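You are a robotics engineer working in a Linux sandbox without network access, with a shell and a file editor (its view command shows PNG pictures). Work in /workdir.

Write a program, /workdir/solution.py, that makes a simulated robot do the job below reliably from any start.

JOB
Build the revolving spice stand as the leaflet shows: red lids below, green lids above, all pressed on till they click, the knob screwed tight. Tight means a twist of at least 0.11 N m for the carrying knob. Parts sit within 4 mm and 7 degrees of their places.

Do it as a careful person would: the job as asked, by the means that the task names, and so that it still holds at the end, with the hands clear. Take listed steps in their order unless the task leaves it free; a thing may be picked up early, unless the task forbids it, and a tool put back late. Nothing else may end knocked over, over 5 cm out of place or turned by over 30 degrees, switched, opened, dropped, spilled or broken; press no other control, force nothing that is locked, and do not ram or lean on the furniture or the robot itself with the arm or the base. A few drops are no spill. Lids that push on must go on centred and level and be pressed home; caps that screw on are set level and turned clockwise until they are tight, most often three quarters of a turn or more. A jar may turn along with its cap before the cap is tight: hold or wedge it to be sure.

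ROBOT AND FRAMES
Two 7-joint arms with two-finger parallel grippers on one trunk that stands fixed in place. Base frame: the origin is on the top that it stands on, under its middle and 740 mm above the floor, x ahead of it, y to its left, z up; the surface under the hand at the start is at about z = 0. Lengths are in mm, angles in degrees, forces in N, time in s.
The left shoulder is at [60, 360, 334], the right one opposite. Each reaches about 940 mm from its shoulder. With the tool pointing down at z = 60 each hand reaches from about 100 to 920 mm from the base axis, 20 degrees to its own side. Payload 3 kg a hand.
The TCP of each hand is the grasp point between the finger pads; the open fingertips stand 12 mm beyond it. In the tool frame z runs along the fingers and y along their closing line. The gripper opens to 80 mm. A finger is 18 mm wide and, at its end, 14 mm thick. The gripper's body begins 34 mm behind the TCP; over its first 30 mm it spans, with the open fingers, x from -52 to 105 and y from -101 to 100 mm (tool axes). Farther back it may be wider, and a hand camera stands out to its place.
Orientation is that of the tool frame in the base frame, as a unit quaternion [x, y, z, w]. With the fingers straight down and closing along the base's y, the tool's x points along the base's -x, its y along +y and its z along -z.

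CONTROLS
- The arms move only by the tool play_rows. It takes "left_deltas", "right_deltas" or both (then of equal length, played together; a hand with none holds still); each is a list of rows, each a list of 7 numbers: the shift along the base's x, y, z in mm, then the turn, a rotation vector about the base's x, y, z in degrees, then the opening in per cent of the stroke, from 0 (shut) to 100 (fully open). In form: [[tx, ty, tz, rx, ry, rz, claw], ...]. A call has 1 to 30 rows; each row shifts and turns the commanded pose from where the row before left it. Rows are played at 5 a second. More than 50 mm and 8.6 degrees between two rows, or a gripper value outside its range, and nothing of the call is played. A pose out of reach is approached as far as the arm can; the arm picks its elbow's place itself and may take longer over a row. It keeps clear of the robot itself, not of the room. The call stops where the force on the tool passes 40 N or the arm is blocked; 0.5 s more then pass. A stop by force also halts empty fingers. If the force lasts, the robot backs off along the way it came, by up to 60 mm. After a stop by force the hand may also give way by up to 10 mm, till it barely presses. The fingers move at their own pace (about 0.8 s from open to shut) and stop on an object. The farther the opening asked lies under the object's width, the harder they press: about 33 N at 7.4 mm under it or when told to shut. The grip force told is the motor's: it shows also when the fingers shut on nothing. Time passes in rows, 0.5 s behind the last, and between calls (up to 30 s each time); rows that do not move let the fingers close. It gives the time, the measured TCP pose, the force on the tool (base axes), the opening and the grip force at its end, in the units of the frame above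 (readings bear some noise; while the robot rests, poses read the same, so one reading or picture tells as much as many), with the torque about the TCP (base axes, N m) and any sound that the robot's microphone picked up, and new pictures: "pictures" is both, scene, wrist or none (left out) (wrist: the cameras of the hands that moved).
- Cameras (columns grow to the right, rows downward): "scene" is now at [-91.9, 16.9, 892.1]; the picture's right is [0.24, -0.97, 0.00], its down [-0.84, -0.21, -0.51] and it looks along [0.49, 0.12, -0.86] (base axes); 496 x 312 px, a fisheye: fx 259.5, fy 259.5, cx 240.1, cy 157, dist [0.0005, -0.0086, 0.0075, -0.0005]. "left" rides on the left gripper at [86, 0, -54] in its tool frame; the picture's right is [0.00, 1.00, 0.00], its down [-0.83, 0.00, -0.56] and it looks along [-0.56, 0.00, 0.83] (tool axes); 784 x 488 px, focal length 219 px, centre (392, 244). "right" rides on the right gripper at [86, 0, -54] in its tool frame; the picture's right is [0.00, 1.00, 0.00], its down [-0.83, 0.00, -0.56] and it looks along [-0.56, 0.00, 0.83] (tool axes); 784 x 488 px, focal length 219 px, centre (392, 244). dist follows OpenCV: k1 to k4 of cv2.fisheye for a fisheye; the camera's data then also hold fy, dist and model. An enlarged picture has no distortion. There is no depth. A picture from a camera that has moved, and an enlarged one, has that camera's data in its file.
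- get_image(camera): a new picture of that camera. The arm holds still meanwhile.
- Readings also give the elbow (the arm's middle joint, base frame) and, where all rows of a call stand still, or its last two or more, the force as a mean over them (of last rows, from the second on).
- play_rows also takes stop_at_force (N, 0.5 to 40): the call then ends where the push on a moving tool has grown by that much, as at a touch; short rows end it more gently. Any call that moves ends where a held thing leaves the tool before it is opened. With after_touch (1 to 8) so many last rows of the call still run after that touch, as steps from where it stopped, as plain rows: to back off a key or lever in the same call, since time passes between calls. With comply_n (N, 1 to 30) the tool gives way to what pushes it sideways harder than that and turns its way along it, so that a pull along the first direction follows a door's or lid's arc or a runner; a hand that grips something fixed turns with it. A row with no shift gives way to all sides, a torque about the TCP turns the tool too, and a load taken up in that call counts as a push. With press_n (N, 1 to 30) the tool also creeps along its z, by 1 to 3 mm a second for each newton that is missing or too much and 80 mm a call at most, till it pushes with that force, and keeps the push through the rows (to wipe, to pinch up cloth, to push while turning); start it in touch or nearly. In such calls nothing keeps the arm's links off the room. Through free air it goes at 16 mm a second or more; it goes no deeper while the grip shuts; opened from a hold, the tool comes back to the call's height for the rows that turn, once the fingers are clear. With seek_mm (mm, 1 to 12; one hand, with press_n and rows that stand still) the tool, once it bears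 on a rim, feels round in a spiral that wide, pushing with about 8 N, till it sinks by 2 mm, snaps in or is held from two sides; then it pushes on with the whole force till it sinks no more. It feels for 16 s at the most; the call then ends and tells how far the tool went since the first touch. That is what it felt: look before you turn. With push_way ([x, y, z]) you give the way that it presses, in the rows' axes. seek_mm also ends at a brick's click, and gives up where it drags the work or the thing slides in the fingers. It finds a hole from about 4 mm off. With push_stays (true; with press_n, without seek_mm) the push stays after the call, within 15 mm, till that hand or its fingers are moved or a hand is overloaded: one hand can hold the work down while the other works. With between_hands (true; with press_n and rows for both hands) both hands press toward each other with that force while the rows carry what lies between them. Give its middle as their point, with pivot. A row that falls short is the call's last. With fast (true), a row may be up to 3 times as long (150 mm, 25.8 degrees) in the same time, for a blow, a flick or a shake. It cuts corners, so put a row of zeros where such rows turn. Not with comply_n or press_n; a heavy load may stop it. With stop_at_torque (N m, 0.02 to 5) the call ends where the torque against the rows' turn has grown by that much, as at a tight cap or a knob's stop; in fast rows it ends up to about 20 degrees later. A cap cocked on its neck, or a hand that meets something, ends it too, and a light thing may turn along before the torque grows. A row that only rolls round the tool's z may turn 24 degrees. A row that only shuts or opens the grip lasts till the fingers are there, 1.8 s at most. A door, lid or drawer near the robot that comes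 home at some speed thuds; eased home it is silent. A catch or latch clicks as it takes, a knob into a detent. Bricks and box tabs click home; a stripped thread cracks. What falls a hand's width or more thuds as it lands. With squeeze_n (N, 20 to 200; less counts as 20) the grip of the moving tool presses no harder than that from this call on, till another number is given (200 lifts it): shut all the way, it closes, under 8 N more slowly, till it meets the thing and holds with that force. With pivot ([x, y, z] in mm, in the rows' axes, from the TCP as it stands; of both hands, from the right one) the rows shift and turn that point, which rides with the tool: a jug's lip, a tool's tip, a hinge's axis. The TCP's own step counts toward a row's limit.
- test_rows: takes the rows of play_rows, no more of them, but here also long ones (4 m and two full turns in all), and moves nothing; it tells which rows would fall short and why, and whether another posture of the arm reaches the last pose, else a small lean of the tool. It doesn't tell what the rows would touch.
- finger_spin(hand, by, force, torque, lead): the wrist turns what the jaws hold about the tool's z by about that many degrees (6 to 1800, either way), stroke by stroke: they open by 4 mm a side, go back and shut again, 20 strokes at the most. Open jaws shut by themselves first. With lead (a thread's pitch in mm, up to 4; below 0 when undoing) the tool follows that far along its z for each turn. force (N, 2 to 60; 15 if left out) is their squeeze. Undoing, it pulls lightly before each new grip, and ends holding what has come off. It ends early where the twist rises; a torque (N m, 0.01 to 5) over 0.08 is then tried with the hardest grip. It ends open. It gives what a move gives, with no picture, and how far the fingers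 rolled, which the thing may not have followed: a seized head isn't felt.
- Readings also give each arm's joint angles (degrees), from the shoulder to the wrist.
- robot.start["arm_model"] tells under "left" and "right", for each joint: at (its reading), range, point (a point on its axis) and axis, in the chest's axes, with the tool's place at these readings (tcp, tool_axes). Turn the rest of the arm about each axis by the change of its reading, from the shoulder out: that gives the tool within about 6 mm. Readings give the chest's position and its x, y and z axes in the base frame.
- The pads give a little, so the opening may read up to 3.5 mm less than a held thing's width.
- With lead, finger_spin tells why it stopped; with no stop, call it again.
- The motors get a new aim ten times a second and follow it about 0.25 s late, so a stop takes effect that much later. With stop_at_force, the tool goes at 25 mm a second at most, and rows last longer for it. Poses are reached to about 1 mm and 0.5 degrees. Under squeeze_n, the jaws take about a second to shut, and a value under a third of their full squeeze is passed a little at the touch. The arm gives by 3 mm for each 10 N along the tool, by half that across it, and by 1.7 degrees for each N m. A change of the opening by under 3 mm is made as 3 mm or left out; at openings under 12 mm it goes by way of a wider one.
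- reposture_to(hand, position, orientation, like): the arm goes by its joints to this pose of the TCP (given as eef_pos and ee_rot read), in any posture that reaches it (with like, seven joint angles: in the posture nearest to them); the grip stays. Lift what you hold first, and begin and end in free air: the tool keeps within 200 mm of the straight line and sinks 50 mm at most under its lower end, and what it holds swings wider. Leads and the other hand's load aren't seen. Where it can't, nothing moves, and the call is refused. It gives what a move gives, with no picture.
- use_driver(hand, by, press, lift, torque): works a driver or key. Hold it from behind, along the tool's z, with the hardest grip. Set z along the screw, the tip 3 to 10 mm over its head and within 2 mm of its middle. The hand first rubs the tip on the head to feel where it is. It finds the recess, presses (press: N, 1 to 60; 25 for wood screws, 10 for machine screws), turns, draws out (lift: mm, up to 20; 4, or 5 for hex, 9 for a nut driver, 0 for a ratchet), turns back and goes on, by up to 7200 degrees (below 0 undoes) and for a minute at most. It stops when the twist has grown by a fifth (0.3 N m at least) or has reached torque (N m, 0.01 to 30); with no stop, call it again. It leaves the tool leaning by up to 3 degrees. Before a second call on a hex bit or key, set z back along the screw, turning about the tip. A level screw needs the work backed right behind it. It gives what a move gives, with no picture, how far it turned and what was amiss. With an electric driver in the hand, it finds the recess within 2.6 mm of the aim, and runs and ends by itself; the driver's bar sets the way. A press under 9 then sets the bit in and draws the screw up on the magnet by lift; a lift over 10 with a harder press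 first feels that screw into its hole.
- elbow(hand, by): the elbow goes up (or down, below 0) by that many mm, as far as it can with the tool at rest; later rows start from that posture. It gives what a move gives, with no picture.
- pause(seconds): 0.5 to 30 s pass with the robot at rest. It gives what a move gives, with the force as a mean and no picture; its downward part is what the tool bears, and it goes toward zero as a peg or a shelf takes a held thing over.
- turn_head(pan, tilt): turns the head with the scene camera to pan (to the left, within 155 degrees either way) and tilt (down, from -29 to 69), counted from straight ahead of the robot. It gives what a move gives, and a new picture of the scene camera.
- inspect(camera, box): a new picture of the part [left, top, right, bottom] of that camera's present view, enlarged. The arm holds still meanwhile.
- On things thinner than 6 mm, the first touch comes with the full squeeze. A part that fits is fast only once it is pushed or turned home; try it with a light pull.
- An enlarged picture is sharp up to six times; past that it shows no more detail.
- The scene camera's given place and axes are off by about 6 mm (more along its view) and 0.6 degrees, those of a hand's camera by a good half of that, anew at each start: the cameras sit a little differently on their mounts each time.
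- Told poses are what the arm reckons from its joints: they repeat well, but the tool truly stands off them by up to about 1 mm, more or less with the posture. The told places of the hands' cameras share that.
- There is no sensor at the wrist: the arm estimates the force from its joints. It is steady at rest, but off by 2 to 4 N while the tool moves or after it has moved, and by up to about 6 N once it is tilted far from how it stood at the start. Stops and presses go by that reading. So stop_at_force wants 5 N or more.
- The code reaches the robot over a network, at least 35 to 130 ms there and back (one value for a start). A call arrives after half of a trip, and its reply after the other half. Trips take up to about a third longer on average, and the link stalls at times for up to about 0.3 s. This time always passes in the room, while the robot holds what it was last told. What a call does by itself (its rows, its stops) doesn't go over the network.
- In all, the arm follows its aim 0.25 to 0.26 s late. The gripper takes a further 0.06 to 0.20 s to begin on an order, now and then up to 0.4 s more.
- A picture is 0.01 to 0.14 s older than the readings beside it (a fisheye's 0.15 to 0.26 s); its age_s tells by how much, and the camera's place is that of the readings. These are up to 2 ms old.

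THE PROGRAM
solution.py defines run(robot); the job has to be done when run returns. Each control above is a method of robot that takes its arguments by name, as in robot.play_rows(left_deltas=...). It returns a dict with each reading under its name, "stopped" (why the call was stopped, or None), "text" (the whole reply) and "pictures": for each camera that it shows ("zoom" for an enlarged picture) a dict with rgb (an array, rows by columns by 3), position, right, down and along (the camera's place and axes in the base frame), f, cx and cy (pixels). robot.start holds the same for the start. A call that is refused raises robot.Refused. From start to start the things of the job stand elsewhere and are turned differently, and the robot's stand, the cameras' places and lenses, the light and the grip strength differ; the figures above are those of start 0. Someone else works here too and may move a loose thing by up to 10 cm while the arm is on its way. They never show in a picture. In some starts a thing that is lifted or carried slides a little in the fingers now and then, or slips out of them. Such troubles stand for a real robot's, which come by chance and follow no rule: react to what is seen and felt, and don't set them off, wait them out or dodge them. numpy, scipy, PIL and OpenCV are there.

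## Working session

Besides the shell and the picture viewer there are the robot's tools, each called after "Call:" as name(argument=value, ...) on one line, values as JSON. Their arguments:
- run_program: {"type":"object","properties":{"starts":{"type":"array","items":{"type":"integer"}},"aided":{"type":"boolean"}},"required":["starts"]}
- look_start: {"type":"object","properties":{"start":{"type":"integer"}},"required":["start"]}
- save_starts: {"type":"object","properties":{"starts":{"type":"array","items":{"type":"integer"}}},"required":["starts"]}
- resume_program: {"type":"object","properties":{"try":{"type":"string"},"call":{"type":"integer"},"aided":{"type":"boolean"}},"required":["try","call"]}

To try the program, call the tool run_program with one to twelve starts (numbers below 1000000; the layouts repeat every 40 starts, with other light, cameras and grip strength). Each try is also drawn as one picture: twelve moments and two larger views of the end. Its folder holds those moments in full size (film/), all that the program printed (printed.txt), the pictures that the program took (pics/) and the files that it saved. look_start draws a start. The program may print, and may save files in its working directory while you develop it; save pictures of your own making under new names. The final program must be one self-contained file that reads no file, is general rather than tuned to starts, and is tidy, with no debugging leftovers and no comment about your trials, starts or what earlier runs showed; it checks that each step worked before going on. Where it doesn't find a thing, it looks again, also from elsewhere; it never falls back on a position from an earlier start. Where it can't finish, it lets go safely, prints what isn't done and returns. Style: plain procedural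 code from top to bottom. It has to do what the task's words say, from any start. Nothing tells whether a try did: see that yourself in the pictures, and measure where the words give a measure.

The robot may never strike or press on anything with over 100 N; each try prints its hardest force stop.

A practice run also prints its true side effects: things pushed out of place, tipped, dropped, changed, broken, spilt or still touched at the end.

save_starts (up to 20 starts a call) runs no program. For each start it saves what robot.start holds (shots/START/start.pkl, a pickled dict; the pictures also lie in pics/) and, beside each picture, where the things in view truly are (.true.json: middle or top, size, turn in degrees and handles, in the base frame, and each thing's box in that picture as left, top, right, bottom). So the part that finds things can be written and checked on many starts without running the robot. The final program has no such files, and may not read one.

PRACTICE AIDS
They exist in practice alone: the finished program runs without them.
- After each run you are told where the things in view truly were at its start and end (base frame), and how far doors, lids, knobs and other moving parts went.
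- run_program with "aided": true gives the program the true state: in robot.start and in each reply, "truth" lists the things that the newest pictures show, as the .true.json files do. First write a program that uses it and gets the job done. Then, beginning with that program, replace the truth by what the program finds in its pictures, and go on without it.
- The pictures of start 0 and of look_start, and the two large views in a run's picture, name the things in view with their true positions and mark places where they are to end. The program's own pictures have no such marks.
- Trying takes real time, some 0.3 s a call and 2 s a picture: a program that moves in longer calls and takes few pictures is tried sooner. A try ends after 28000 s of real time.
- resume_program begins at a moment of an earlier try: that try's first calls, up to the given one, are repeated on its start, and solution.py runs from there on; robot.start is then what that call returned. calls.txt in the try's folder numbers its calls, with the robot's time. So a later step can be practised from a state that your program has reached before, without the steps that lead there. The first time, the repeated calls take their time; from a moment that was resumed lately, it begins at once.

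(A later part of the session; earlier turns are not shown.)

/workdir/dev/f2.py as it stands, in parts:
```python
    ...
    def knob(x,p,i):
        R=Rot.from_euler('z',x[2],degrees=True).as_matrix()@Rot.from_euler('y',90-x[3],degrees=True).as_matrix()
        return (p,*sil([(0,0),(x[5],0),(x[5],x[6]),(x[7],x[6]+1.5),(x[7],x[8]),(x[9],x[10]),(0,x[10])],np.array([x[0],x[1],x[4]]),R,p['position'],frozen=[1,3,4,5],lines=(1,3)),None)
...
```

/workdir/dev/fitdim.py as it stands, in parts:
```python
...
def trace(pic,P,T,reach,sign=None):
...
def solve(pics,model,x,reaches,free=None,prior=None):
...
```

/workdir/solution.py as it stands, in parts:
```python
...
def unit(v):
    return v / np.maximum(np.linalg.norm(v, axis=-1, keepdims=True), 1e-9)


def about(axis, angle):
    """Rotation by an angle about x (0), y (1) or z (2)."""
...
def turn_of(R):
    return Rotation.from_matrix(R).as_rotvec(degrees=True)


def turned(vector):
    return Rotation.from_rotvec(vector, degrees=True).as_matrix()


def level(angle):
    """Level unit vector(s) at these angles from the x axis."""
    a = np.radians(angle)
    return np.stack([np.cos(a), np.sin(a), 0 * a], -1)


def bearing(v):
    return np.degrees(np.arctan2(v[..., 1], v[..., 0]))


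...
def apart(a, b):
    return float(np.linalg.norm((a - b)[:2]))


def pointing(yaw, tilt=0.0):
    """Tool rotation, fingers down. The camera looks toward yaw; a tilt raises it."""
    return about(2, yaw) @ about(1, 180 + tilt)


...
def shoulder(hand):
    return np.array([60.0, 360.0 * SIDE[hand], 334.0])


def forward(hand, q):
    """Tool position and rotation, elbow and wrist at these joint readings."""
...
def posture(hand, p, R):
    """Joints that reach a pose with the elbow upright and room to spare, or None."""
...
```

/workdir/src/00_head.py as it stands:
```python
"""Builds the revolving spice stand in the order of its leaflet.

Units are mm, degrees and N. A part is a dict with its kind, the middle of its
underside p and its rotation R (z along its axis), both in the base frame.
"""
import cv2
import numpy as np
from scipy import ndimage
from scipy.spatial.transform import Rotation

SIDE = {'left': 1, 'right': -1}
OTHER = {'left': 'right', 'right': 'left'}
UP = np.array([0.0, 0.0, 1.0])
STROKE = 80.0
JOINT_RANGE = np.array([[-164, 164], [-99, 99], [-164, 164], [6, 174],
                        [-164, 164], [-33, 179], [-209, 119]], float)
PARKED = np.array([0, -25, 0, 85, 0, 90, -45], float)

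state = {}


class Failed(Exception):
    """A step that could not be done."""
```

View /workdir/tmp/a.png

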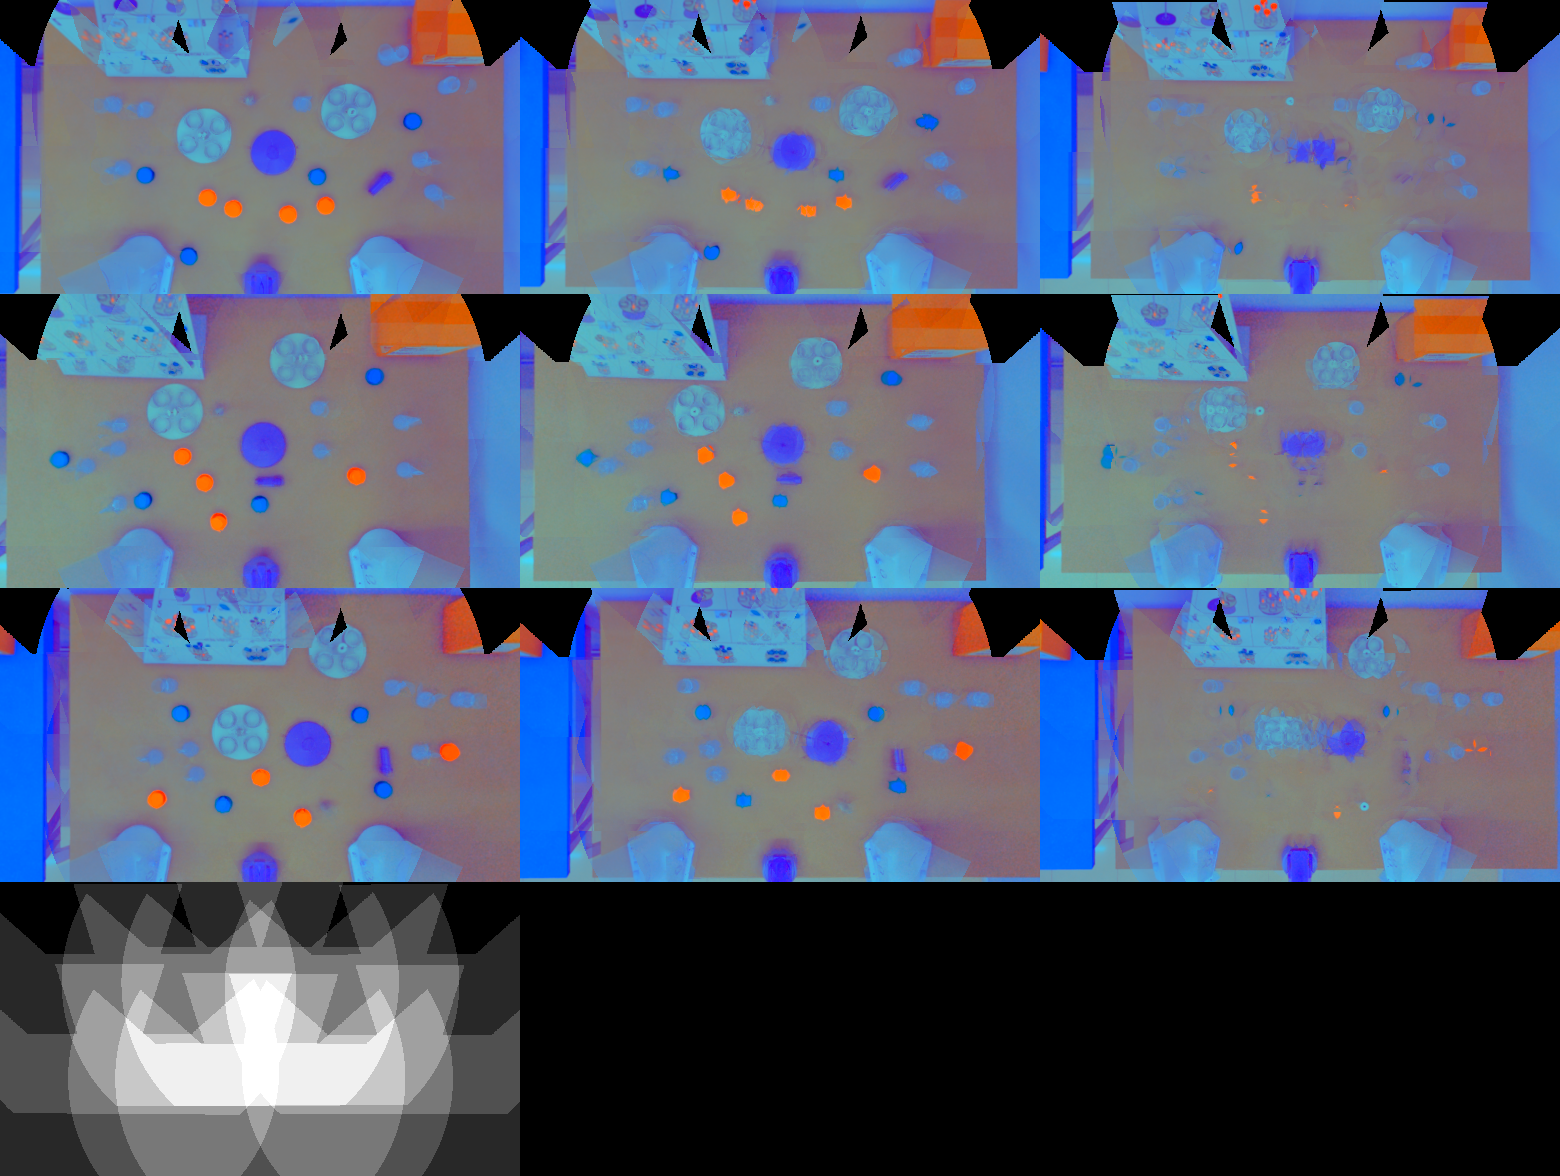

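```bash
cd /workdir; cat > src/05_parts.py <<'E'
# ------------------------------------------------------------------- parts

# Profiles (radius, height) from the middle of the underside to the middle of the top.
LID = [(0, 0), (22.8, 0), (22.8, 16.5), (21.3, 18), (0, 18)]
PROFILE = {
    'foot': [(0, 0), (67.8, 0), (67.8, 9), (66, 11), (0, 11)],
    'rod': [(0, 140), (3.95, 140), (3.95, 162), (3, 163), (0, 163)],
    'carousel': [(0, 0), (81.85, 0), (81.85, 4.2), (0, 4.2)],
    'jar': [(0, 0), (21.9, 0), (21.9, 54.6), (18.1, 56.5), (18.1, 67.3), (17.5, 68), (0, 68)],
    'red lid': LID,
    'green lid': LID,
    'spacer': [(0, 0), (11.95, 0), (11.95, 70), (0, 70)],
    'knob': [(0, 0), (11, 0), (11, 56), (14, 58), (14, 78), (11, 81), (0, 81)],
}
RADIUS = {kind: max(r for r, _ in profile) for kind, profile in PROFILE.items()}
HEIGHT = {kind: profile[-1][1] for kind, profile in PROFILE.items()} | {'carousel': 30.0}
COUNT = {'foot': 1, 'carousel': 2, 'red lid': 4, 'green lid': 4, 'knob': 1, 'spacer': 1, 'jar': 8}

CUP_CIRCLE, CUP_OUTSIDE, CUP_INSIDE, CUP_RIM, CUP_FLOOR = 54.0, 26.15, 24.65, 16.0, 4.2
HUB, BORE = 12.95, 4.5
BOSS_TOP, ROD_TOP = 21.0, 163.0

# Weights on the logarithms of red, green and blue that make a part brighter than its ground.
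TINT = {'foot': (-1, -0.2, 0.7), 'knob': (-1, -0.2, 0.7), 'rod': (0.33, 0.33, 0.33),
        'carousel': (0.2, 0.3, 0.5), 'spacer': (-0.3, 0.3, 0.8), 'jar': (-0.8, 0.1, 1.1),
        'red lid': (1, -0.7, -0.3), 'green lid': (-1, 1, 0)}


E
cat > src/20_robot.py <<'E'
# ------------------------------------------------------------- robot calls

def call(control, **arguments):
    reply = getattr(state['robot'], control)(**arguments)
    state['now'].update(reply)
    return reply


def pose(hand):
    now = state['now']
    return (np.array(now[hand + '_eef_pos'], float),
            Rotation.from_quat(now[hand + '_ee_rot']).as_matrix())


def joints(hand):
    return np.array(state['now'][hand + '_joint angles'], float)


def opening(hand):
    return state['now'][hand + '_opening']


def between(a, b, step=45.0, turn=8.0):
    """Poses on the straight way from pose a to pose b."""
    shift, spin = b[0] - a[0], turn_of(b[1] @ a[1].T)
    n = int(np.ceil(max(np.linalg.norm(shift) / step, np.linalg.norm(spin) / turn, 1)))
    return [(a[0] + shift * i / n, turned(spin * i / n) @ a[1]) for i in range(1, n + 1)]


def rows_for(hand, poses):
    claw = 100 * state['gap'][hand] / STROKE
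    return [[*(b[0] - a[0]).tolist(), *turn_of(b[1] @ a[1].T).tolist(), claw]
            for a, b in zip([state['aim'][hand]] + poses, poses)]


def in_reach(hand, poses):
    stride = int(np.ceil(len(poses) / 30))
    rows = rows_for(hand, poses[::-1][::stride][::-1])
    return 'fall short' not in call('test_rows', **{hand + '_deltas': rows})['text']


def play(hand, poses, may_stop=False, **options):
    """Moves through the poses and gives the last reply."""
    for i in range(0, len(poses), 30):
        batch = poses[i:i + 30]
        reply = call('play_rows', **{hand + '_deltas': rows_for(hand, batch)}, **options)
        strayed = np.linalg.norm(pose(hand)[0] - batch[-1][0]) > 6
        state['aim'][hand] = pose(hand) if reply['stopped'] or strayed or 'press_n' in options else batch[-1]
        if not may_stop and (reply['stopped'] or strayed):
            raise Failed(f"the {hand} hand stopped short: {reply['stopped']}")
        if reply['stopped']:
            break
    return reply


def glide(hand, p, R=None, step=45.0, **options):
    aim = state['aim'][hand]
    return play(hand, between(aim, (p, aim[1] if R is None else R), step), **options)


def rise(hand, by, step=45.0, **options):
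    return glide(hand, state['aim'][hand][0] + by * UP, step=step, **options)


def jaws(hand, gap, **options):
    state['gap'][hand] = float(np.clip(gap, 0, STROKE))
    return play(hand, [state['aim'][hand]], **options)


def reposture(hand, p, R, q):
    """Goes by the joints to a pose close by, which also sets the elbow upright."""
    try:
        reply = call('reposture_to', hand=hand, position=p.tolist(), like=q.tolist(),
                     orientation=Rotation.from_matrix(R).as_quat().tolist())
    except state['robot'].Refused:
        return
    state['aim'][hand] = pose(hand) if reply['stopped'] else (p, R)
    if reply['stopped']:
        raise Failed(f"the {hand} hand stopped short: {reply['stopped']}")


def settle(hand, point, goal, within=0.3):
    """Trims the arm until a point of the tool frame stands on the plumb line of goal."""
    for _ in range(5):
        p, R = pose(hand)
        miss = (goal - p - R @ point) * [1, 1, 0]
        if np.linalg.norm(miss) < within:
            break
        glide(hand, state['aim'][hand][0] + 0.8 * miss)


E
cat > src/30_room.py <<'E'
# ---------------------------------------------------------- keeping clear

# The hand as rounded boxes in the tool frame: middle, half sizes, corner radius about z.
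HAND = np.array([[0, 0, -49, 20, 103, 15, 8], [0, 0, -82, 27, 104, 18, 15],
                 [-41, 0, -64, 11, 18, 22, 0], [95, 0, -66, 21, 17, 21, 0],
                 [54, 0, -84, 26, 9, 12, 0], [0, 0, -180, 44, 44, 80, 44],
                 [0, -62, -140, 30, 30, 24, 22], [0, 75, -118, 12, 32, 14, 8]], float)
CORNERS = np.array([[x, y, z] for x in (-1, 1) for y in (-1, 1) for z in (-1, 1)], float)


def column(radius, low, high, x=0.0, y=0.0):
    """Points on the side and the ends of an upright cylinder."""
    def ring(r, z):
        return level(np.linspace(0, 360, int(0.8 * r) + 4, endpoint=False)) * r + [x, y, z]
    side = [ring(radius, z) for z in np.linspace(low, high, int((high - low) / 11) + 2)]
    ends = [ring(r, z) for r in np.arange(0, radius - 4, 10) for z in (low, high)]
    return np.concatenate(side + ends)


def cup_places():
    return CUP_CIRCLE * level(np.arange(4) * 90.0)


def points_of(part):
    kind = part['kind']
    if kind == 'foot':
        pieces = [column(68, 0, 11), column(4, 0, ROD_TOP)]
    elif kind == 'carousel':
        pieces = [column(82, 0, CUP_FLOOR), column(HUB, 0, 30)]
        pieces += [column(CUP_OUTSIDE, CUP_FLOOR, CUP_RIM, x, y) for x, y, _ in cup_places()]
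    elif kind == 'jar':
        pieces = [column(22, 0, 55), column(18, 55, 68)]
    else:
        pieces = [column(RADIUS[kind], 0, HEIGHT[kind])]
    return part['p'] + np.concatenate(pieces) @ part['R'].T


def obstacles(without=()):
    """Points on everything that stands on the table, the robot's own feet included."""
    parts = [part for part in state['loose'] + state['built'] if not any(part is w for w in without)]
    own = [column(72, 0, 400, 60, y) for y in (360, -360)] + [column(48, 0, 500, -5, 0)]
    return np.concatenate([state['furniture']] + own + [points_of(part) for part in parts])


def box_gap(points, boxes):
    """Least distance from the points to rounded boxes, below zero inside one."""
    least = 99.0
    for box in boxes:
        d = abs(points - box[:3]) - box[3:6]
        d = d[d.max(1) < 45]
        if len(d):
            flat = d[:, :2] + box[6]
            side = np.linalg.norm(np.maximum(flat, 0), axis=1) + np.minimum(flat.max(1), 0) - box[6]
            d = np.stack([side, d[:, 2]], 1)
            least = min(least, (np.linalg.norm(np.maximum(d, 0), axis=1) + np.minimum(d.max(1), 0)).min())
    return least


def wall_gap(points):
    back, right, left = state['walls']
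    return min(back - points[:, 0].max(), points[:, 1].min() - right, left - points[:, 1].max())


def hand_gap(p, R, gap, cloud, load=None):
    """Clearance of the hand, opened by gap, and of its load."""
    cloud = cloud[(abs(cloud - p)[:, :2] < 300).all(1)]
    fingers = [[0, s * (gap / 2 + y), z, 10, wide, 11.5, 3]
               for s in (1, -1) for y, z, wide in ((7.5, 0.5, 7.5), (15, -22.5, 13.5))]
    corners = p + (HAND[:, None, :3] + HAND[:, None, 3:6] * CORNERS).reshape(-1, 3) @ R.T
    least = min(box_gap((cloud - p) @ R, np.vstack([HAND, fingers])), wall_gap(corners), corners[:, 2].min())
    if load is not None:
        r, half = RADIUS[load['kind']], HEIGHT[load['kind']] / 2
        inside = ((cloud - p) @ R - load['p']) @ load['R']
        least = min(least, box_gap(inside, np.array([[0, 0, half, r, r, half, r]])))
    return least


def arm_gap(hand, q, cloud):
    """Clearance of the wrist and forearm."""
    p, R, elbow, wrist = forward(hand, q)
    axle = np.cross(R[:, 2], unit(p - 207 * R[:, 2] - wrist))
    balls = [(wrist, 70), (wrist + 65 * axle, 58), (wrist - 65 * axle, 58)]
    balls += [(wrist + f * (elbow - wrist), 72) for f in (0.25, 0.5)]
    cloud = cloud[(cloud[:, 2] > min(c[2] for c, _ in balls) - 120) & (abs(cloud[:, 1] - shoulder(hand)[1]) + abs(cloud[:, 0] - 60) > 110)]
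    return min(min(np.linalg.norm(cloud - c, axis=1).min(initial=200), wall_gap(c[None]), c[2]) - r for c, r in balls)


def sweep(hand, q0, q1):
    """Joint sets on the way from q0 to q1, a row apart."""
    for n in range(max(1, int(abs(q1 - q0).max() / 12)), 200):
        way = [q0 + (q1 - q0) * i / n for i in range(n + 1)]
        poses = [forward(hand, q) for q in way]
        if all(np.linalg.norm(a[0] - b[0]) < 44 and np.trace(a[1] @ b[1].T) > 1 + 2 * np.cos(np.radians(7.2))
               for a, b in zip(poses, poses[1:])):
            break
    return way[1:]


def raised(hand, p, R, height):
    """A posture over p at that height, drawn in or out where the arm needs it."""
    outward = unit((p - shoulder(hand)) * [1, 1, 0])
    for shift in (0, 30, -30, 60, -60, 100, -100):
        q = posture(hand, np.array([p[0], p[1], max(p[2], height)]) + shift * outward, R)
        if q is not None:
            return q
    return None


def route(hand, p, R, q):
    """The lowest way to a pose that stays clear of everything, or None."""
    cloud, load = obstacles(), state['load'][hand]
    here, q0 = state['aim'][hand], joints(hand)
    gap = max(opening(hand), state['gap'][hand])

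    def room(q):
        return min(hand_gap(*forward(hand, q)[:2], gap, cloud, load), arm_gap(hand, q, cloud))

    wanted = min(20, room(q0) - 2, room(q) - 2)
    for height in (0, 150, 210, 270, 330, 400, 480):
        stops = [raised(hand, *end, height) for end in (here, (p, R)) if end[0][2] < height - 10]
        stops = [q0] + [s for s in stops if s is not None] + [q]
        way = [step for a, b in zip(stops, stops[1:]) for step in sweep(hand, a, b)]
        if all(room(step) >= wanted for step in way[:-1]):
            poses = [forward(hand, step)[:2] for step in way[:-1]]
            return [c for a, b in zip([here] + poses, poses + [(p, R)]) for c in between(a, b, 49, 8.4)]
    return None


def travel(hand, p, R, then=(), q=None):
    """Goes round all obstacles to a pose, if the poses in then can follow. Tells whether it did."""
    q = posture(hand, p, R) if q is None else q
    way = None if q is None else route(hand, p, R, q)
    if way is None or not in_reach(hand, way + list(then)):
        return False
    play(hand, way)
    if abs(joints(hand) - q).max() > 8:
        reposture(hand, p, R, q)
    return True


def park(hand):
    """Folds an arm up, out of the other one's way."""
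    if abs(joints(hand) - PARKED)[[1, 3, 5]].max() < 8:
        return
    p, R = forward(hand, PARKED)[:2]
    if not travel(hand, p, R, q=PARKED):
        rise(hand, max(0, 330 - pose(hand)[0][2]), may_stop=True)
        reposture(hand, p, R, PARKED)


E
cat > src/40_vision.py <<'E'
# ------------------------------------------------------------------ seeing

MOUNT = np.array([86.0, 0.0, -54.0])
MOUNT_AXES = np.array([[0, -0.827, -0.562], [1, 0, 0], [0, -0.562, 0.827]])
ON_TABLE = (30, 30, 0.3, 0.02, 0.02, 30)
IN_HAND = (4, 0.7, 5, 0.5, 4, 2)
UNBOUND = (30, 30, 10, 2, 2, 30)


def corrected(hand, picture):
    """A picture with its camera's place put right and its colours as logarithms."""
    axes = np.stack([picture[k] for k in ('right', 'down', 'along')], 1)
    fix = state['camera fix'][hand]
    return {'eye': picture['position'] + axes @ fix[:3], 'axes': axes @ turned(fix[3:]),
            'f': picture['f'], 'middle': np.array([picture['cx'], picture['cy']]) - 0.5,
            'log': np.log(picture['rgb'].astype(np.float32) + 8)}


def project(picture, points):
    d = (points - picture['eye']) @ picture['axes']
    return picture['middle'] + picture['f'] * d[..., :2] / np.maximum(d[..., 2:], 1)


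def sample(image, pixels):
    """Image values at the pixels; not a number outside it."""
    pixels = pixels.astype(np.float32)
    return cv2.remap(image, pixels[..., 0], pixels[..., 1], cv2.INTER_LINEAR, borderValue=(np.nan,) * 4)


def look(hand, points, margin):
    """An enlarged picture of these points and what lies within margin of them."""
    p, R = pose(hand)
    fix = state['camera fix'][hand]
    axes = R @ MOUNT_AXES
    wide = {'eye': p + R @ MOUNT + axes @ fix[:3], 'axes': axes, 'f': state['focal'][hand],
            'middle': np.array([392.0, 244.0])}
    pixels = project(wide, (points[::3, None] + margin * 0.7 * CORNERS).reshape(-1, 3))
    low = np.clip(pixels.min(0), 0, [740, 450])
    high = np.clip(pixels.max(0), low + [40, 30], [784, 488])
    box = [int(v) for v in (*low, *high)]
    return corrected(hand, call('inspect', camera=hand, box=box)['pictures']['zoom'])


def circle(radius, middle, angles, sign=1):
    """Edge points with their tangents; the brighter side lies inside for sign 1."""
    return np.hstack([radius * level(angles) + middle, sign * level(angles + 90)])


def edges(kind, eye):
    """Points and tangents of the edges that a part shows to an eye in its own frame."""
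    profile = np.array(PROFILE[kind], float)
    run = unit(np.diff(profile, axis=0))
    toward = bearing(eye)
    facing = profile[:-1, 0] * run[:, 1] + run[:, 0] * (eye[2] - profile[:-1, 1])
    seen = np.degrees(np.arccos(np.clip(facing / np.maximum(run[:, 1] * np.hypot(*eye[:2]), 1e-6), -1, 1)))
    spacing = np.clip(RADIUS[kind] / 20, 0.3, 2)
    found = []
    for j, (r, z) in enumerate(profile[:-1]):
        if run[j, 1] > 0.99 and 0 < seen[j] < 180:
            z_along = np.arange(z + 1, profile[j + 1, 1] - 0.5, spacing * 1.5)[:, None]
            for s in (1, -1):
                found.append(np.hstack([r * level(toward + s * seen[j]) + UP * z_along, s * UP + 0 * z_along]))
        convex = j and run[j - 1, 0] * run[j, 1] > run[j - 1, 1] * run[j, 0]
        if convex and not (kind == 'rod' and j == 1):
            angles = np.arange(-180, 180, np.degrees(spacing / r))
            below, above = abs(angles) < seen[j - 1], abs(angles) < seen[j]
            if kind == 'spacer' and j == 2:
                below = below & False
            found.append(circle(r, z * UP, toward + angles[above & ~below]))
            found.append(circle(r, z * UP, toward + angles[below & ~above], -1))
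    if kind in ('carousel', 'spacer'):
        found.append(circle(BORE, HEIGHT[kind] * UP, np.arange(0, 360, 12.0), -1))
    if kind == 'carousel':
        found.append(circle(HUB, 30 * UP, np.arange(0, 360, 6.0)))
        for place in cup_places() + CUP_RIM * UP:
            found.append(circle(CUP_OUTSIDE, place, np.arange(0, 360, 6.0)))
            found.append(circle(CUP_INSIDE, place, np.arange(3, 360, 6.0), -1))
    return np.concatenate(found)


def outline(picture, kind, p, R):
    """A part's edge points, their pixels, and the image directions toward the darker side."""
    found = edges(kind, (picture['eye'] - p) @ R)
    points = p + found[:, :3] @ R.T
    pixels = project(picture, points)
    along = unit(project(picture, points + 0.1 * found[:, 3:] @ R.T) - pixels)
    return points, pixels, np.stack([-along[:, 1], along[:, 0]], 1)


def slopes(picture, kind, blur):
    """How steeply the part's tint changes across and down the picture, as the height of a step."""
    tint = cv2.GaussianBlur(picture['log'] @ np.float32(TINT[kind]), (0, 0), blur)
    return np.dstack(np.gradient(tint)[::-1]) * np.float32(2.5 * blur)


def step_at(slope, kind, pixels, normals):
    fall = -np.nan_to_num((sample(slope, pixels) * normals).sum(-1))
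    return abs(fall) if kind == 'rod' else fall


def fit(picture, part, freedom, search, turns=(0,), frame=np.eye(3)):
    """Fits a part's edges to a picture. Gives the part as seen, with the share of edges that match.

    freedom tells how far it may be shifted and turned along the axes of frame;
    it is first sought within search of its place, turned upright by each of turns.
    """
    kind = part['kind']
    scale = picture['f'] / np.linalg.norm(part['p'] + part['R'][:, 2] * HEIGHT[kind] * 0.8 - picture['eye'])
    pitch = np.clip(search / 10, 0.4, 1.0)
    slope = slopes(picture, kind, max(1.0, 0.6 * pitch * scale))
    line = np.arange(-search, search + 0.01, pitch)
    across = np.argsort(freedom[:3], kind='stable')[1:]
    shifts = np.stack(np.meshgrid(line, line), -1).reshape(-1, 2) @ frame[:, across].T
    best = -np.inf
    for turn in turns:
        R_try = about(2, turn) @ part['R']
        points, _, normals = outline(picture, kind, part['p'], R_try)
        some = slice(None, None, len(points) // 150 + 1)
        steps = step_at(slope, kind, project(picture, points[some] + shifts[:, None]), normals[some])
        score = np.tanh(steps / 0.12).mean(1)
        if score.max() > best:
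            best, p, R = score.max(), part['p'] + shifts[score.argmax()], R_try

    slope = slopes(picture, kind, max(1.0, 0.2 * scale))
    p0, R0 = p, R
    for reach in (2.0, 1.5, 1.0, 0.7, 0.7):
        points, pixels, normals = outline(picture, kind, p, R)
        offsets = np.linspace(-1, 1, 25) * max(reach * scale, 2.0)
        steps = step_at(slope, kind, pixels[:, None] + normals[:, None] * offsets[:, None], normals[:, None])
        peak = (steps * np.exp(-np.linspace(-1, 1, 25) ** 2))[:, 1:-1].argmax(1) + 1
        before, top, after = (steps[np.arange(len(peak)), peak + i] for i in (-1, 0, 1))
        between_samples = np.clip(0.5 * (after - before) / np.maximum(2 * top - before - after, 1e-6), -1, 1)
        miss = (offsets[peak] + between_samples * (offsets[1] - offsets[0])) / scale
        strength = np.clip(top / 0.06 - 0.3, 0, 1) * (top >= np.maximum(before, after) * 0.98)
        pull = np.stack([((project(picture, points + 0.1 * e) - pixels) * normals).sum(1) for e in np.eye(3)], 1)
        pull /= 0.1 * scale
        J = np.hstack([pull @ frame, np.radians(np.cross(points - p, pull) @ frame)])
        done = np.concatenate([(p - p0) @ frame, turn_of(R @ R0.T) @ frame])
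        prior, move = np.diag(1 / np.square(freedom)), np.zeros(6)
        for _ in range(4):
            weight = strength / (1 + ((miss - J @ move) / (0.25 * reach)) ** 2) * 2000 / len(miss)
            move = np.linalg.solve(J.T @ (J * weight[:, None]) + prior, J.T @ (weight * miss) - prior @ done)
        p, R = p + frame @ move[:3], turned(frame @ move[3:]) @ R
    inside = ~np.isnan(sample(slope, pixels[None])[0, :, 0])
    match = (strength * (abs(miss - J @ move) < max(0.4, 0.8 / scale))).sum() / max(inside.sum(), 0.6 * len(miss))
    return {**part, 'p': p, 'R': R, 'match': match}


def inspect_part(hand, part, freedom=ON_TABLE, search=10.0, turns=(0,), frame=np.eye(3)):
    outside = column(RADIUS[part['kind']], PROFILE[part['kind']][0][1], PROFILE[part['kind']][-1][1] + 12 * (part['kind'] == 'carousel'))
    picture = look(hand, part['p'] + outside @ part['R'].T, search + 3)
    return {**fit(picture, part, freedom, search, turns, frame), 'picture': picture}


def calibrate(hand):
    """Finds how the camera really sits on the hand, from several views of one carousel."""
    carousel = min((part for part in state['loose'] if part['kind'] == 'carousel'),
                   key=lambda part: abs(apart(part['p'], shoulder(hand)) - 480) + part['p'][0] / 2)
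    marks = np.vstack([cup_places() + CUP_RIM * UP, 30 * UP])
    heading = bearing(carousel['p'] - shoulder(hand))
    views = []
    for yaw, side in ((70, 60), (0, -70), (-70, 60), (-140, -60), (-35, 0), (35, 0)):
        R = pointing(heading + SIDE[hand] * yaw)
        for height in (170, 230, 300):
            p = carousel['p'] + R @ [20, side, -height] - [30, 0, 0]
            if len(views) < 4 and hand_gap(p, R, STROKE, obstacles()) > 15 and travel(hand, p, R):
                seen = inspect_part(hand, carousel, UNBOUND, 14, (-3, 0, 3) if views else np.arange(0, 90, 3))
                if seen['match'] > 0.4:
                    carousel['R'] = about(2, bearing(seen['R'][:, 0]))
                    eye, axes = seen['picture']['eye'], seen['picture']['axes']
                    views.append((eye, axes, (seen['p'] + marks @ seen['R'].T - eye) @ axes))
                break

    def misses(x):
        true = [x[6], x[7], 0] + marks @ about(2, x[8]).T
        apart_from_true = [eye + (x[:3] + local @ turned(x[3:6]).T) @ axes.T - true for eye, axes, local in views]
        return np.concatenate([np.ravel(apart_from_true), x[:3] * 0.15, x[3:6] * 1.5])

    if len(views) < 3:
        raise Failed(f'the {hand} camera did not see a carousel well enough')
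    result = least_squares(misses, [0, 0, 0, 0, 0, 0, *carousel['p'][:2], bearing(carousel['R'][:, 0])])
    if abs(result.fun[:-6]).max() > 2:
        raise Failed(f'the views of the {hand} camera do not agree')
    state['camera fix'][hand] = state['camera fix'][hand] + result.x[:6]
    carousel.update(p=np.array([*result.x[6:8], 0]), R=about(2, result.x[8]))
    return result


E
sed -i 's/^from scipy import ndimage/from scipy import ndimage\nfrom scipy.optimize import least_squares/' src/00_head.py
cat > src/50_survey.py <<'E'
# ------------------------------------------------------ surveying the table

CELL = 3.0
GRID = np.stack(np.meshgrid(np.arange(0, 900, CELL), np.arange(-801, 801, CELL), [0.0], indexing='ij'), -1)[:, :, 0]
VIEWPOINTS = ((330, 440, 30), (590, 440, 12), (600, 260, 12), (600, 70, 12), (310, 90, 30))


def shades(picture):
    """Redness, lightness and blueness against the table's; not a number where the hand is in view."""
    log = cv2.GaussianBlur(picture['log'], (0, 0), 0.7)
    v, u = np.indices(log.shape[:2])
    u = abs(u - 392)
    log[(v > 395) | ((v > 285) & (u > 55 + 0.3 * (v - 285)) & (u < 135 + 1.1 * (v - 285)))] = np.nan
    table = GRID[50:190:3, 90:445:3]
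    log = log - np.nanmedian(sample(log, project(picture, table)), axis=(0, 1))
    return np.dstack([log[..., 0] - log[..., 1], log.mean(2), log[..., 2] - log[..., 0]])


def top_views(pictures, height):
    """What each picture shows over every cell at one height, steepest view first."""
    views, slants = [], []
    for picture in pictures:
        view = sample(picture['shades'], project(picture, GRID + height * UP))
        slant = np.linalg.norm((GRID - picture['eye'])[..., :2], axis=2) / picture['eye'][2]
        view[slant > 1.3] = np.nan
        views.append(view)
        slants.append(np.where(np.isnan(view[..., 0]), 9, slant))
    return np.take_along_axis(np.array(views), np.argsort(slants, axis=0)[:5, ..., None], 0)


def agreed(evidence):
    """The lower median of the views, where there are any."""
    count = (~np.isnan(evidence)).sum(0, keepdims=True)
    return np.nan_to_num(np.take_along_axis(np.sort(evidence, 0), np.maximum(count - 1, 0) // 2, 0)[0])


def ramp(value, zero, one):
    return np.clip((value - zero) / (one - zero), 0, 1)


def disc_mean(image, outer, inner=-1.0):
    n = int(outer / CELL) + 1
    r = CELL * np.hypot(*np.mgrid[-n:n + 1, -n:n + 1])
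    kernel = ((r <= outer) & (r > inner)).astype(np.float32)
    return cv2.filter2D(image.astype(np.float32), -1, kernel / kernel.sum())


def near(p, radius):
    return np.hypot(GRID[..., 0] - p[0], GRID[..., 1] - p[1]) < radius


def lying(yaw, kind):
    """Rotation of a part that lies on its side with its top toward yaw."""
    return about(2, yaw) @ about(1, 88 if kind == 'knob' else 90)


def read_table(pictures):
    """Finds the loose parts, the walls, and the furniture that stands behind the parts."""
    for picture in pictures:
        picture['shades'] = shades(picture)
    low, middle, high = (top_views(pictures, z) for z in (8, 32, 69))
    red, light, blue = np.moveaxis(low, -1, 0)
    odd = np.maximum(ramp(red, 0.06, 0.14), np.maximum(ramp(blue, 0.05, 0.15), ramp(-red, 0.06, 0.14)))
    bare = ndimage.binary_opening(ndimage.median_filter(np.nan_to_num(odd, nan=1).min(0), 3) < 0.5, iterations=2)
    labels = ndimage.label(bare)[0]
    bare = labels == np.bincount(labels[bare]).argmax()
    sides = GRID[0, bare[50:170].mean(0) > 0.5, 1]
    back = GRID[bare.sum(1) > 25, 0, 0].max()
    walls = back, sides.min(), sides.max() + 40
    free = (GRID[..., 0] < back) & (GRID[..., 1] > sides.min() + 15) & (GRID[..., 1] < sides.max() - 10)
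    free &= ~(near((45, 360), 100) | near((45, -360), 100) | near((0, 0), 65))

    dark = agreed(ramp(blue, 0.12, 0.24) * ramp(-light, 0.05, 0.3))
    signs = {
        'foot': (agreed(ramp(blue, 0.12, 0.24) * ramp(-light, -0.2, 0.1)), 64),
        'carousel': (agreed(ramp(blue, 0.04, 0.12) * ramp(light, 0.0, 0.25)), 78),
        'red lid': (agreed(ramp(red, 0.25, 0.5)), 20),
        'green lid': (agreed(ramp(-red, 0.15, 0.35)), 20),
        'knob': (dark, 13),
        'spacer': (agreed(ramp(high[..., 1], 0.3, 0.7) * ramp(high[..., 2], 0.03, 0.1)), 11),
        'jar': (agreed(ramp(middle[..., 2], 0.03, 0.16) * ramp(middle[..., 1], -0.4, -0.15)), 20),
    }
    parts = []
    for kind, (sign, radius) in signs.items():
        crowded = disc_mean(~bare, radius + 22, radius + 12)
        score = disc_mean(sign, radius) - 0.4 * disc_mean(sign, radius + 14, radius + 7) - np.maximum(crowded - 0.4, 0)
        for _ in range(COUNT[kind] - sum(part['kind'] == kind for part in state['built'] if kind != 'foot')):
            cell = np.unravel_index(np.where(free, score, 0).argmax(), score.shape)
            if not free[cell] or score[cell] < 0.25:
                break
            part = {'kind': kind, 'p': GRID[cell].copy(), 'R': np.eye(3), 'score': score[cell]}
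            taken = near(part['p'], RADIUS[kind] + 20)
            if kind == 'foot' and len(state['built']) > 1:
                taken = near(part['p'], 100)
            if kind == 'knob':
                labels = ndimage.label((sign > 0.4) & near(part['p'], 80) & free)[0]
                blob = labels == labels[cell]
                spread, axes = np.linalg.eigh(np.cov(GRID[blob][:, :2].T))
                if spread[1] > 3 * spread[0]:
                    part['R'] = lying(bearing(axes[:, 1]), kind)
                    part['p'] = GRID[blob].mean(0) + 12.5 * UP - part['R'][:, 2] * HEIGHT[kind] / 2
                taken = ndimage.binary_dilation(blob, iterations=6)
            free &= ~taken
            parts.append(part)

    blocked = ndimage.binary_opening(~bare & free & (GRID[..., 0] > 520), np.ones((15, 15)))
    heights = np.zeros(blocked.shape)
    labels, count = ndimage.label(blocked)
    for i in range(1, count + 1):
        piece = labels == i
        if (agreed(red)[piece] > 0.1).mean() > 0.4:
            heights[piece] = 125
        else:
            front = np.percentile(GRID[piece, 0], 0.5)
            heights[piece] = np.clip(20 + 3 * (GRID[piece, 0] - front), 0, 290)
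    heights = ndimage.maximum_filter(heights, 3)[::3, ::3]
    solid = heights[..., None] > np.arange(0, 300, 12)
    i, j, k = np.nonzero(solid & ~ndimage.binary_erosion(solid, border_value=1))
    return parts, walls, GRID[3 * i, 3 * j] + 12 * (k[:, None] + 0.5) * UP


def survey():
    """Looks the whole table over from above with both hands."""
    pictures = []
    offset = 25 * level(120.0 * state['surveys']) * (state['surveys'] > 0)
    state['surveys'] += 1
    for hand in SIDE:
        park(OTHER[hand])
        for x, y, tilt in VIEWPOINTS:
            if travel(hand, np.array([x, y * SIDE[hand], 370.0]) + offset, pointing(0, tilt)):
                pictures.append(corrected(hand, call('get_image', camera=hand)['pictures'][hand]))
    parts, state['walls'], state['furniture'] = read_table(pictures)
    state['loose'] = parts


E
cat > src/80_begin.py <<'E'
# --------------------------------------------------------------- the whole

def begin(robot):
    state.update(robot=robot, now=dict(robot.start), loose=[], built=[], surveys=0,
                 furniture=np.zeros((0, 3)), walls=(900, -700, 800))
    state['aim'] = {hand: pose(hand) for hand in SIDE}
    state['gap'] = {hand: STROKE for hand in SIDE}
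    state['load'] = {hand: None for hand in SIDE}
    state['focal'] = {hand: robot.start['pictures'][hand]['f'] for hand in SIDE}
    state['camera fix'] = {hand: np.zeros(6) for hand in SIDE}
    for hand in SIDE:
        glide(hand, pose(hand)[0] * [1, 1, 0] + [-30, 0, 370])


E
cat > dev/dbg.py <<'E'
# ---- development only
import pickle as _pk, time as _tm, os as _os
np.set_printoptions(linewidth=220,suppress=True,precision=2)
_n={'call':0,'fit':0}
def log(*a):
    with open('trace.txt','a') as f: print('[%d t=%.0f]'%(_n['call'],state['now'].get('t',0) if 'now' in state else 0),*a,file=f)
_call=call
def call(control,**k):
    _n['call']+=1
    try: r=_call(control,**k)
    except Exception as e:
        log('REFUSED',control,e); raise
    extra=[l for l in r['text'].split('\n') if not l.startswith(('left_','right_','chest','head','t:','every row','left joints','right joints')) and 'times; it has' not in l and l.strip()]
    opts={a:b for a,b in k.items() if not a.endswith('deltas') and a not in('like','orientation','position','box','camera','hand')}
    h=k.get('hand') or ('left' if 'left_deltas' in k else 'right')
    if control not in('inspect','get_image') and (extra or opts or r.get('stopped')):
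        log(control,h,opts,'p',r.get(h+'_eef_pos'),'F',r.get(h+'_ft_force'),'T',r.get(h+'_ft_torque'),'open',r.get(h+'_opening'),'|',' / '.join(extra)[:420])
    return r
_fit=fit
def fit(picture,part,freedom,search,turns=(0,),frame=np.eye(3)):
    s=_fit(picture,part,freedom,search,turns,frame); _n['fit']+=1
    im=np.clip((np.exp(picture['log'])-8),0,255); im=np.clip(im*(130/im.mean()),0,255).astype(np.uint8)[...,::-1].copy()
    for u,v in outline(picture,part['kind'],s['p'],s['R'])[1][::2]:
        if abs(u)<3000 and abs(v)<3000: cv2.circle(im,(int(u*16),int(v*16)),16,(255,0,255),-1,cv2.LINE_AA,4)
    im=im[::-1,::-1].copy(); cv2.putText(im,'%d %s %.2f'%(_n['fit'],part['kind'],s['match']),(5,25),0,.8,(0,255,255),2)
    cv2.imwrite('fit_%03d.jpg'%_n['fit'],im,[1,85])
    _pk.dump(({**picture,'log':None,'rgb':cv2.imencode('.png',np.rint(np.exp(picture['log'])-8).astype(np.uint8))[1]},{k:v for k,v in part.items() if k in('kind','p','R')},freedom,search,turns,frame),open('fit_%03d.pkl'%_n['fit'],'wb'))
    log('fit',_n['fit'],part['kind'],'match %.2f'%s['match'],'p',s['p'],'moved',(s['p']-part['p'])@frame,'turn',turn_of(s['R']@part['R'].T)@frame)
    return s
_read=read_table
def read_table(pictures,*a):
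    _pk.dump(([{**p,'log':None,'rgb':cv2.imencode('.png',np.rint(np.exp(p['log'])-8).astype(np.uint8))[1]} for p in pictures],[{k:v for k,v in b.items() if k in('kind','p','R')} for b in state['built']]),open('survey_%d.pkl'%state['surveys'],'wb'))
    r=_read(pictures,*a)
    log('survey',len(pictures),'walls',np.array(r[1]),'; '.join('%s %d %d%s %.2f'%(p['kind'],*p['p'][:2],'L' if p['R'][2,2]<.7 else '',p['score']) for p in r[0]))
    return r
def save_state(name):
    keep={k:v for k,v in state.items() if k not in('robot','now')}
    for p in keep['loose']+keep['built']+[l for l in keep['load'].values() if l]: p.pop('picture',None)
    _pk.dump((keep,_n),open(name+'.pkl','wb')); log('SAVED',name)
def load_state(robot,blob):
    import base64,zlib
    keep,n=_pk.loads(zlib.decompress(base64.b64decode(blob))); state.update(keep,robot=robot,now=dict(robot.start)); _n.update(n)
E
cat > build.sh <<'E'
#!/bin/bash
# build.sh [experiment.py [state.pkl]]
cd /workdir
if [ -z "$1" ]; then cat src/*.py > solution.py; exit; fi
cat src/*.py dev/dbg.py > solution.py
if [ -n "$2" ]; then python3 -c "
import sys,base64,zlib
print('BLOB=%r'%base64.b64encode(zlib.compress(open('$2','rb').read())))" >> solution.py; fi
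cat $1 >> solution.py
python3 -c "import ast;ast.parse(open('solution.py').read())"
E
chmod +x build.sh
cat > dev/e5.py <<'E'
def run(robot):
    begin(robot); survey()
    for hand in ('right','left'):
        park(OTHER[hand]); r=calibrate(hand); log('cal',hand,r.x,'max',abs(r.fun[:-6]).max())
    save_state('calibrated')
    foot=[p for p in state['loose'] if p['kind']=='foot'][0]; knob=[p for p in state['loose'] if p['kind']=='knob'][0]
    hand='left'
    for p,R in ((foot['p']+[-130,0,200],pointing(0,-10)),(foot['p']+[0,110,150],pointing(-90,-25)),(foot['p']+[0,0,200],pointing(-60))):
        if travel(hand,p,R):
            s=inspect_part(hand,foot); inspect_part(hand,{**s,'kind':'rod'},ON_TABLE,2)
    for y in (-100,-40,30):
        if travel(hand,(knob['p']+knob['R'][:,2]*40)*[1,1,0]+[0,0,110],pointing(y)): inspect_part(hand,knob,ON_TABLE,10,(-5,0,5))
E
./build.sh dev/e5.py
```

```text
(no output)
```

Call:
run_program(starts=[2], aided=true)

```text
start 2: the program ran to its end; ended at 107 s after 100 calls; force stops 0; side effects: none; picture: runs/009_start2/film.png
truly, at the start (base frame, mm): spice stand foot middle [359.0, 66.0, 81.0], turned -9.0 degrees; jar carousel middle [483.0, 268.0, 15.0], turned -89.0 degrees; spice jar middle [222.0, 469.0, 34.0], turned -95.0 degrees; spice jar middle [348.0, 210.0, 34.0], turned 175.0 degrees; spice jar middle [306.0, 346.0, 34.0], turned 166.0 degrees; spice jar middle [497.0, 461.0, 34.0], turned -19.0 degrees; jar carousel middle [659.0, -108.0, 15.0], turned -109.0 degrees; spice jar middle [493.0, -170.0, 34.0], turned -64.0 degrees; spice jar middle [333.0, -414.0, 34.0], turned 71.0 degrees; spice jar middle [516.0, -342.0, 34.0], turned 128.0 degrees; spice jar middle [450.0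, -436.0, 34.0], turned 79.0 degrees; spacer tube middle [553.0, 401.0, 35.0], turned -120.0 degrees; jar lid middle [544.0, 42.0, 9.0], turned -7.0 degrees; jar lid middle [100.0, 37.0, 9.0], turned 68.0 degrees; jar lid middle [126.0, 199.0, 9.0], turned -4.0 degrees; jar lid middle [292.0, -188.0, 9.0], turned -68.0 degrees
truly, at the end (base frame, mm): spice stand foot middle [359.0, 66.0, 81.0], turned -9.0 degrees; jar carousel middle [483.0, 268.0, 15.0], turned -89.0 degrees; spice jar middle [222.0, 469.0, 34.0], turned -95.0 degrees; spice jar middle [348.0, 210.0, 34.0], turned 175.0 degrees; spice jar middle [306.0, 346.0, 34.0], turned 166.0 degrees; spice jar middle [497.0, 461.0, 34.0], turned -19.0 degrees; jar carousel middle [659.0, -108.0, 15.0], turned -109.0 degrees; spice jar middle [493.0, -170.0, 34.0], turned -64.0 degrees; spice jar middle [333.0, -414.0, 34.0], turned 71.0 degrees; spice jar middle [516.0, -342.0, 34.0], turned 128.0 degrees; spice jar middle [450.0, -436.0, 34.0], turned 79.0 degrees; spacer tube middle [553.0, 401.0, 35.0], turned -120.0 degrees; jar lid middle [544.0, 42.0, 9.0], turned -7.0 degrees; jar lid middle [100.0, 37.0, 9.0], turned 68.0 degrees; jar lid middle [126.0, 199.0, 9.0], turned -4.0 degrees; jar lid middle [292.0, -188.0, 9.0], turned -68.0 degrees
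```

```bash
cd /workdir; cat runs/009*/trace.txt
```

```text
[43 t=40] survey 10 walls [ 828. -633.  802.] foot 360 66 1.00; carousel 483 267 0.86; carousel 657 -114 0.62; red lid 99 33 1.00; red lid 126 198 1.00; red lid 546 39 1.00; red lid 297 -195 1.00; green lid 351 -306 1.00; green lid 216 228 1.00; green lid 216 102 1.00; green lid 447 -255 1.00; knob 372 -155L 0.88; spacer 66 729 0.85; jar 516 -348 0.90; jar 495 -174 0.89; jar 333 -417 0.89; jar 450 -438 0.89; jar 351 213 0.88; jar 498 465 0.87; jar 306 345 0.84; jar 225 471 0.82
[46 t=45] fit 1 carousel match 0.82 p [ 658.35 -111.65    2.62] moved [1.35 2.35 2.62] turn [-0.07  0.43 25.63]
[49 t=48] fit 2 carousel match 0.76 p [ 662.96 -111.42    1.58] moved [5.96 2.58 1.58] turn [-0.49  0.01 -0.02]
[53 t=52] fit 3 carousel match 0.75 p [ 662.74 -108.49    2.88] moved [5.74 5.51 2.88] turn [-0.14 -0.36 -0.  ]
[57 t=56] fit 4 carousel match 0.82 p [ 659.04 -106.28    2.28] moved [2.04 7.72 2.28] turn [ 0.32 -0.27  0.02]
[57 t=56] cal right [   0.33   -3.13    1.09   -0.18    0.61   -0.22  659.94 -109.11   26.14] max 0.2885987424077143
[64 t=68] fit 5 carousel match 0.74 p [483.73 267.51  -1.57] moved [ 0.73  0.51 -1.57] turn [-0.1   0.15 45.87]
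[67 t=71] fit 6 carousel match 0.73 p [483.22 266.53  -1.71] moved [ 0.22 -0.47 -1.71] turn [0.   0.12 0.01]
[71 t=75] fit 7 carousel match 0.82 p [482.31 266.91  -1.57] moved [-0.69 -0.09 -1.57] turn [ 0.12 -0.04 -0.  ]
[75 t=79] fit 8 carousel match 0.81 p [482.31 268.1   -1.29] moved [-0.69  1.1  -1.29] turn [ 0.04 -0.15 -0.03]
[75 t=79] cal left [  0.83  -0.25  -1.6   -0.17  -0.02   0.01 482.99 267.51  45.86] max 0.17850729903327078
[75 t=79] SAVED calibrated
[79 t=87] fit 9 foot match 0.80 p [358.62  66.34   0.35] moved [-1.38  0.34  0.35] turn [-0.   -0.01 -0.21]
[80 t=87] fit 10 rod match 0.92 p [357.16  66.42   0.34] moved [-1.46  0.09 -0.01] turn [-0.   -0.   -0.15]
[84 t=94] fit 11 foot match 0.86 p [358.64  66.8    0.07] moved [-1.36  0.8   0.07] turn [-0.01 -0.   -0.55]
[85 t=94] fit 12 rod match 0.72 p [358.79  49.04  -0.36] moved [  0.15 -17.75  -0.43] turn [ 0.    0.   -0.07]
[89 t=98] fit 13 foot match 0.81 p [358.89  66.24  -0.5 ] moved [-1.11  0.24 -0.5 ] turn [ 0.   -0.   -0.21]
[90 t=98] fit 14 rod match 0.88 p [358.56  66.8   -0.42] moved [-0.33  0.55  0.08] turn [ 0.   -0.    0.19]
[93 t=100] fit 15 knob match 0.41 p [ 371.32 -154.03   11.15] moved [-1.64  1.37  0.06] turn [0.   0.   0.06]
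[96 t=102] fit 16 knob match 0.38 p [ 373.28 -153.36   11.08] moved [ 0.32  2.04 -0.01] turn [-0.   -0.    0.34]
[100 t=107] fit 17 knob match 0.35 p [ 372.67 -150.33   11.11] moved [-0.3   5.07  0.02] turn [0.   0.   0.04]
```

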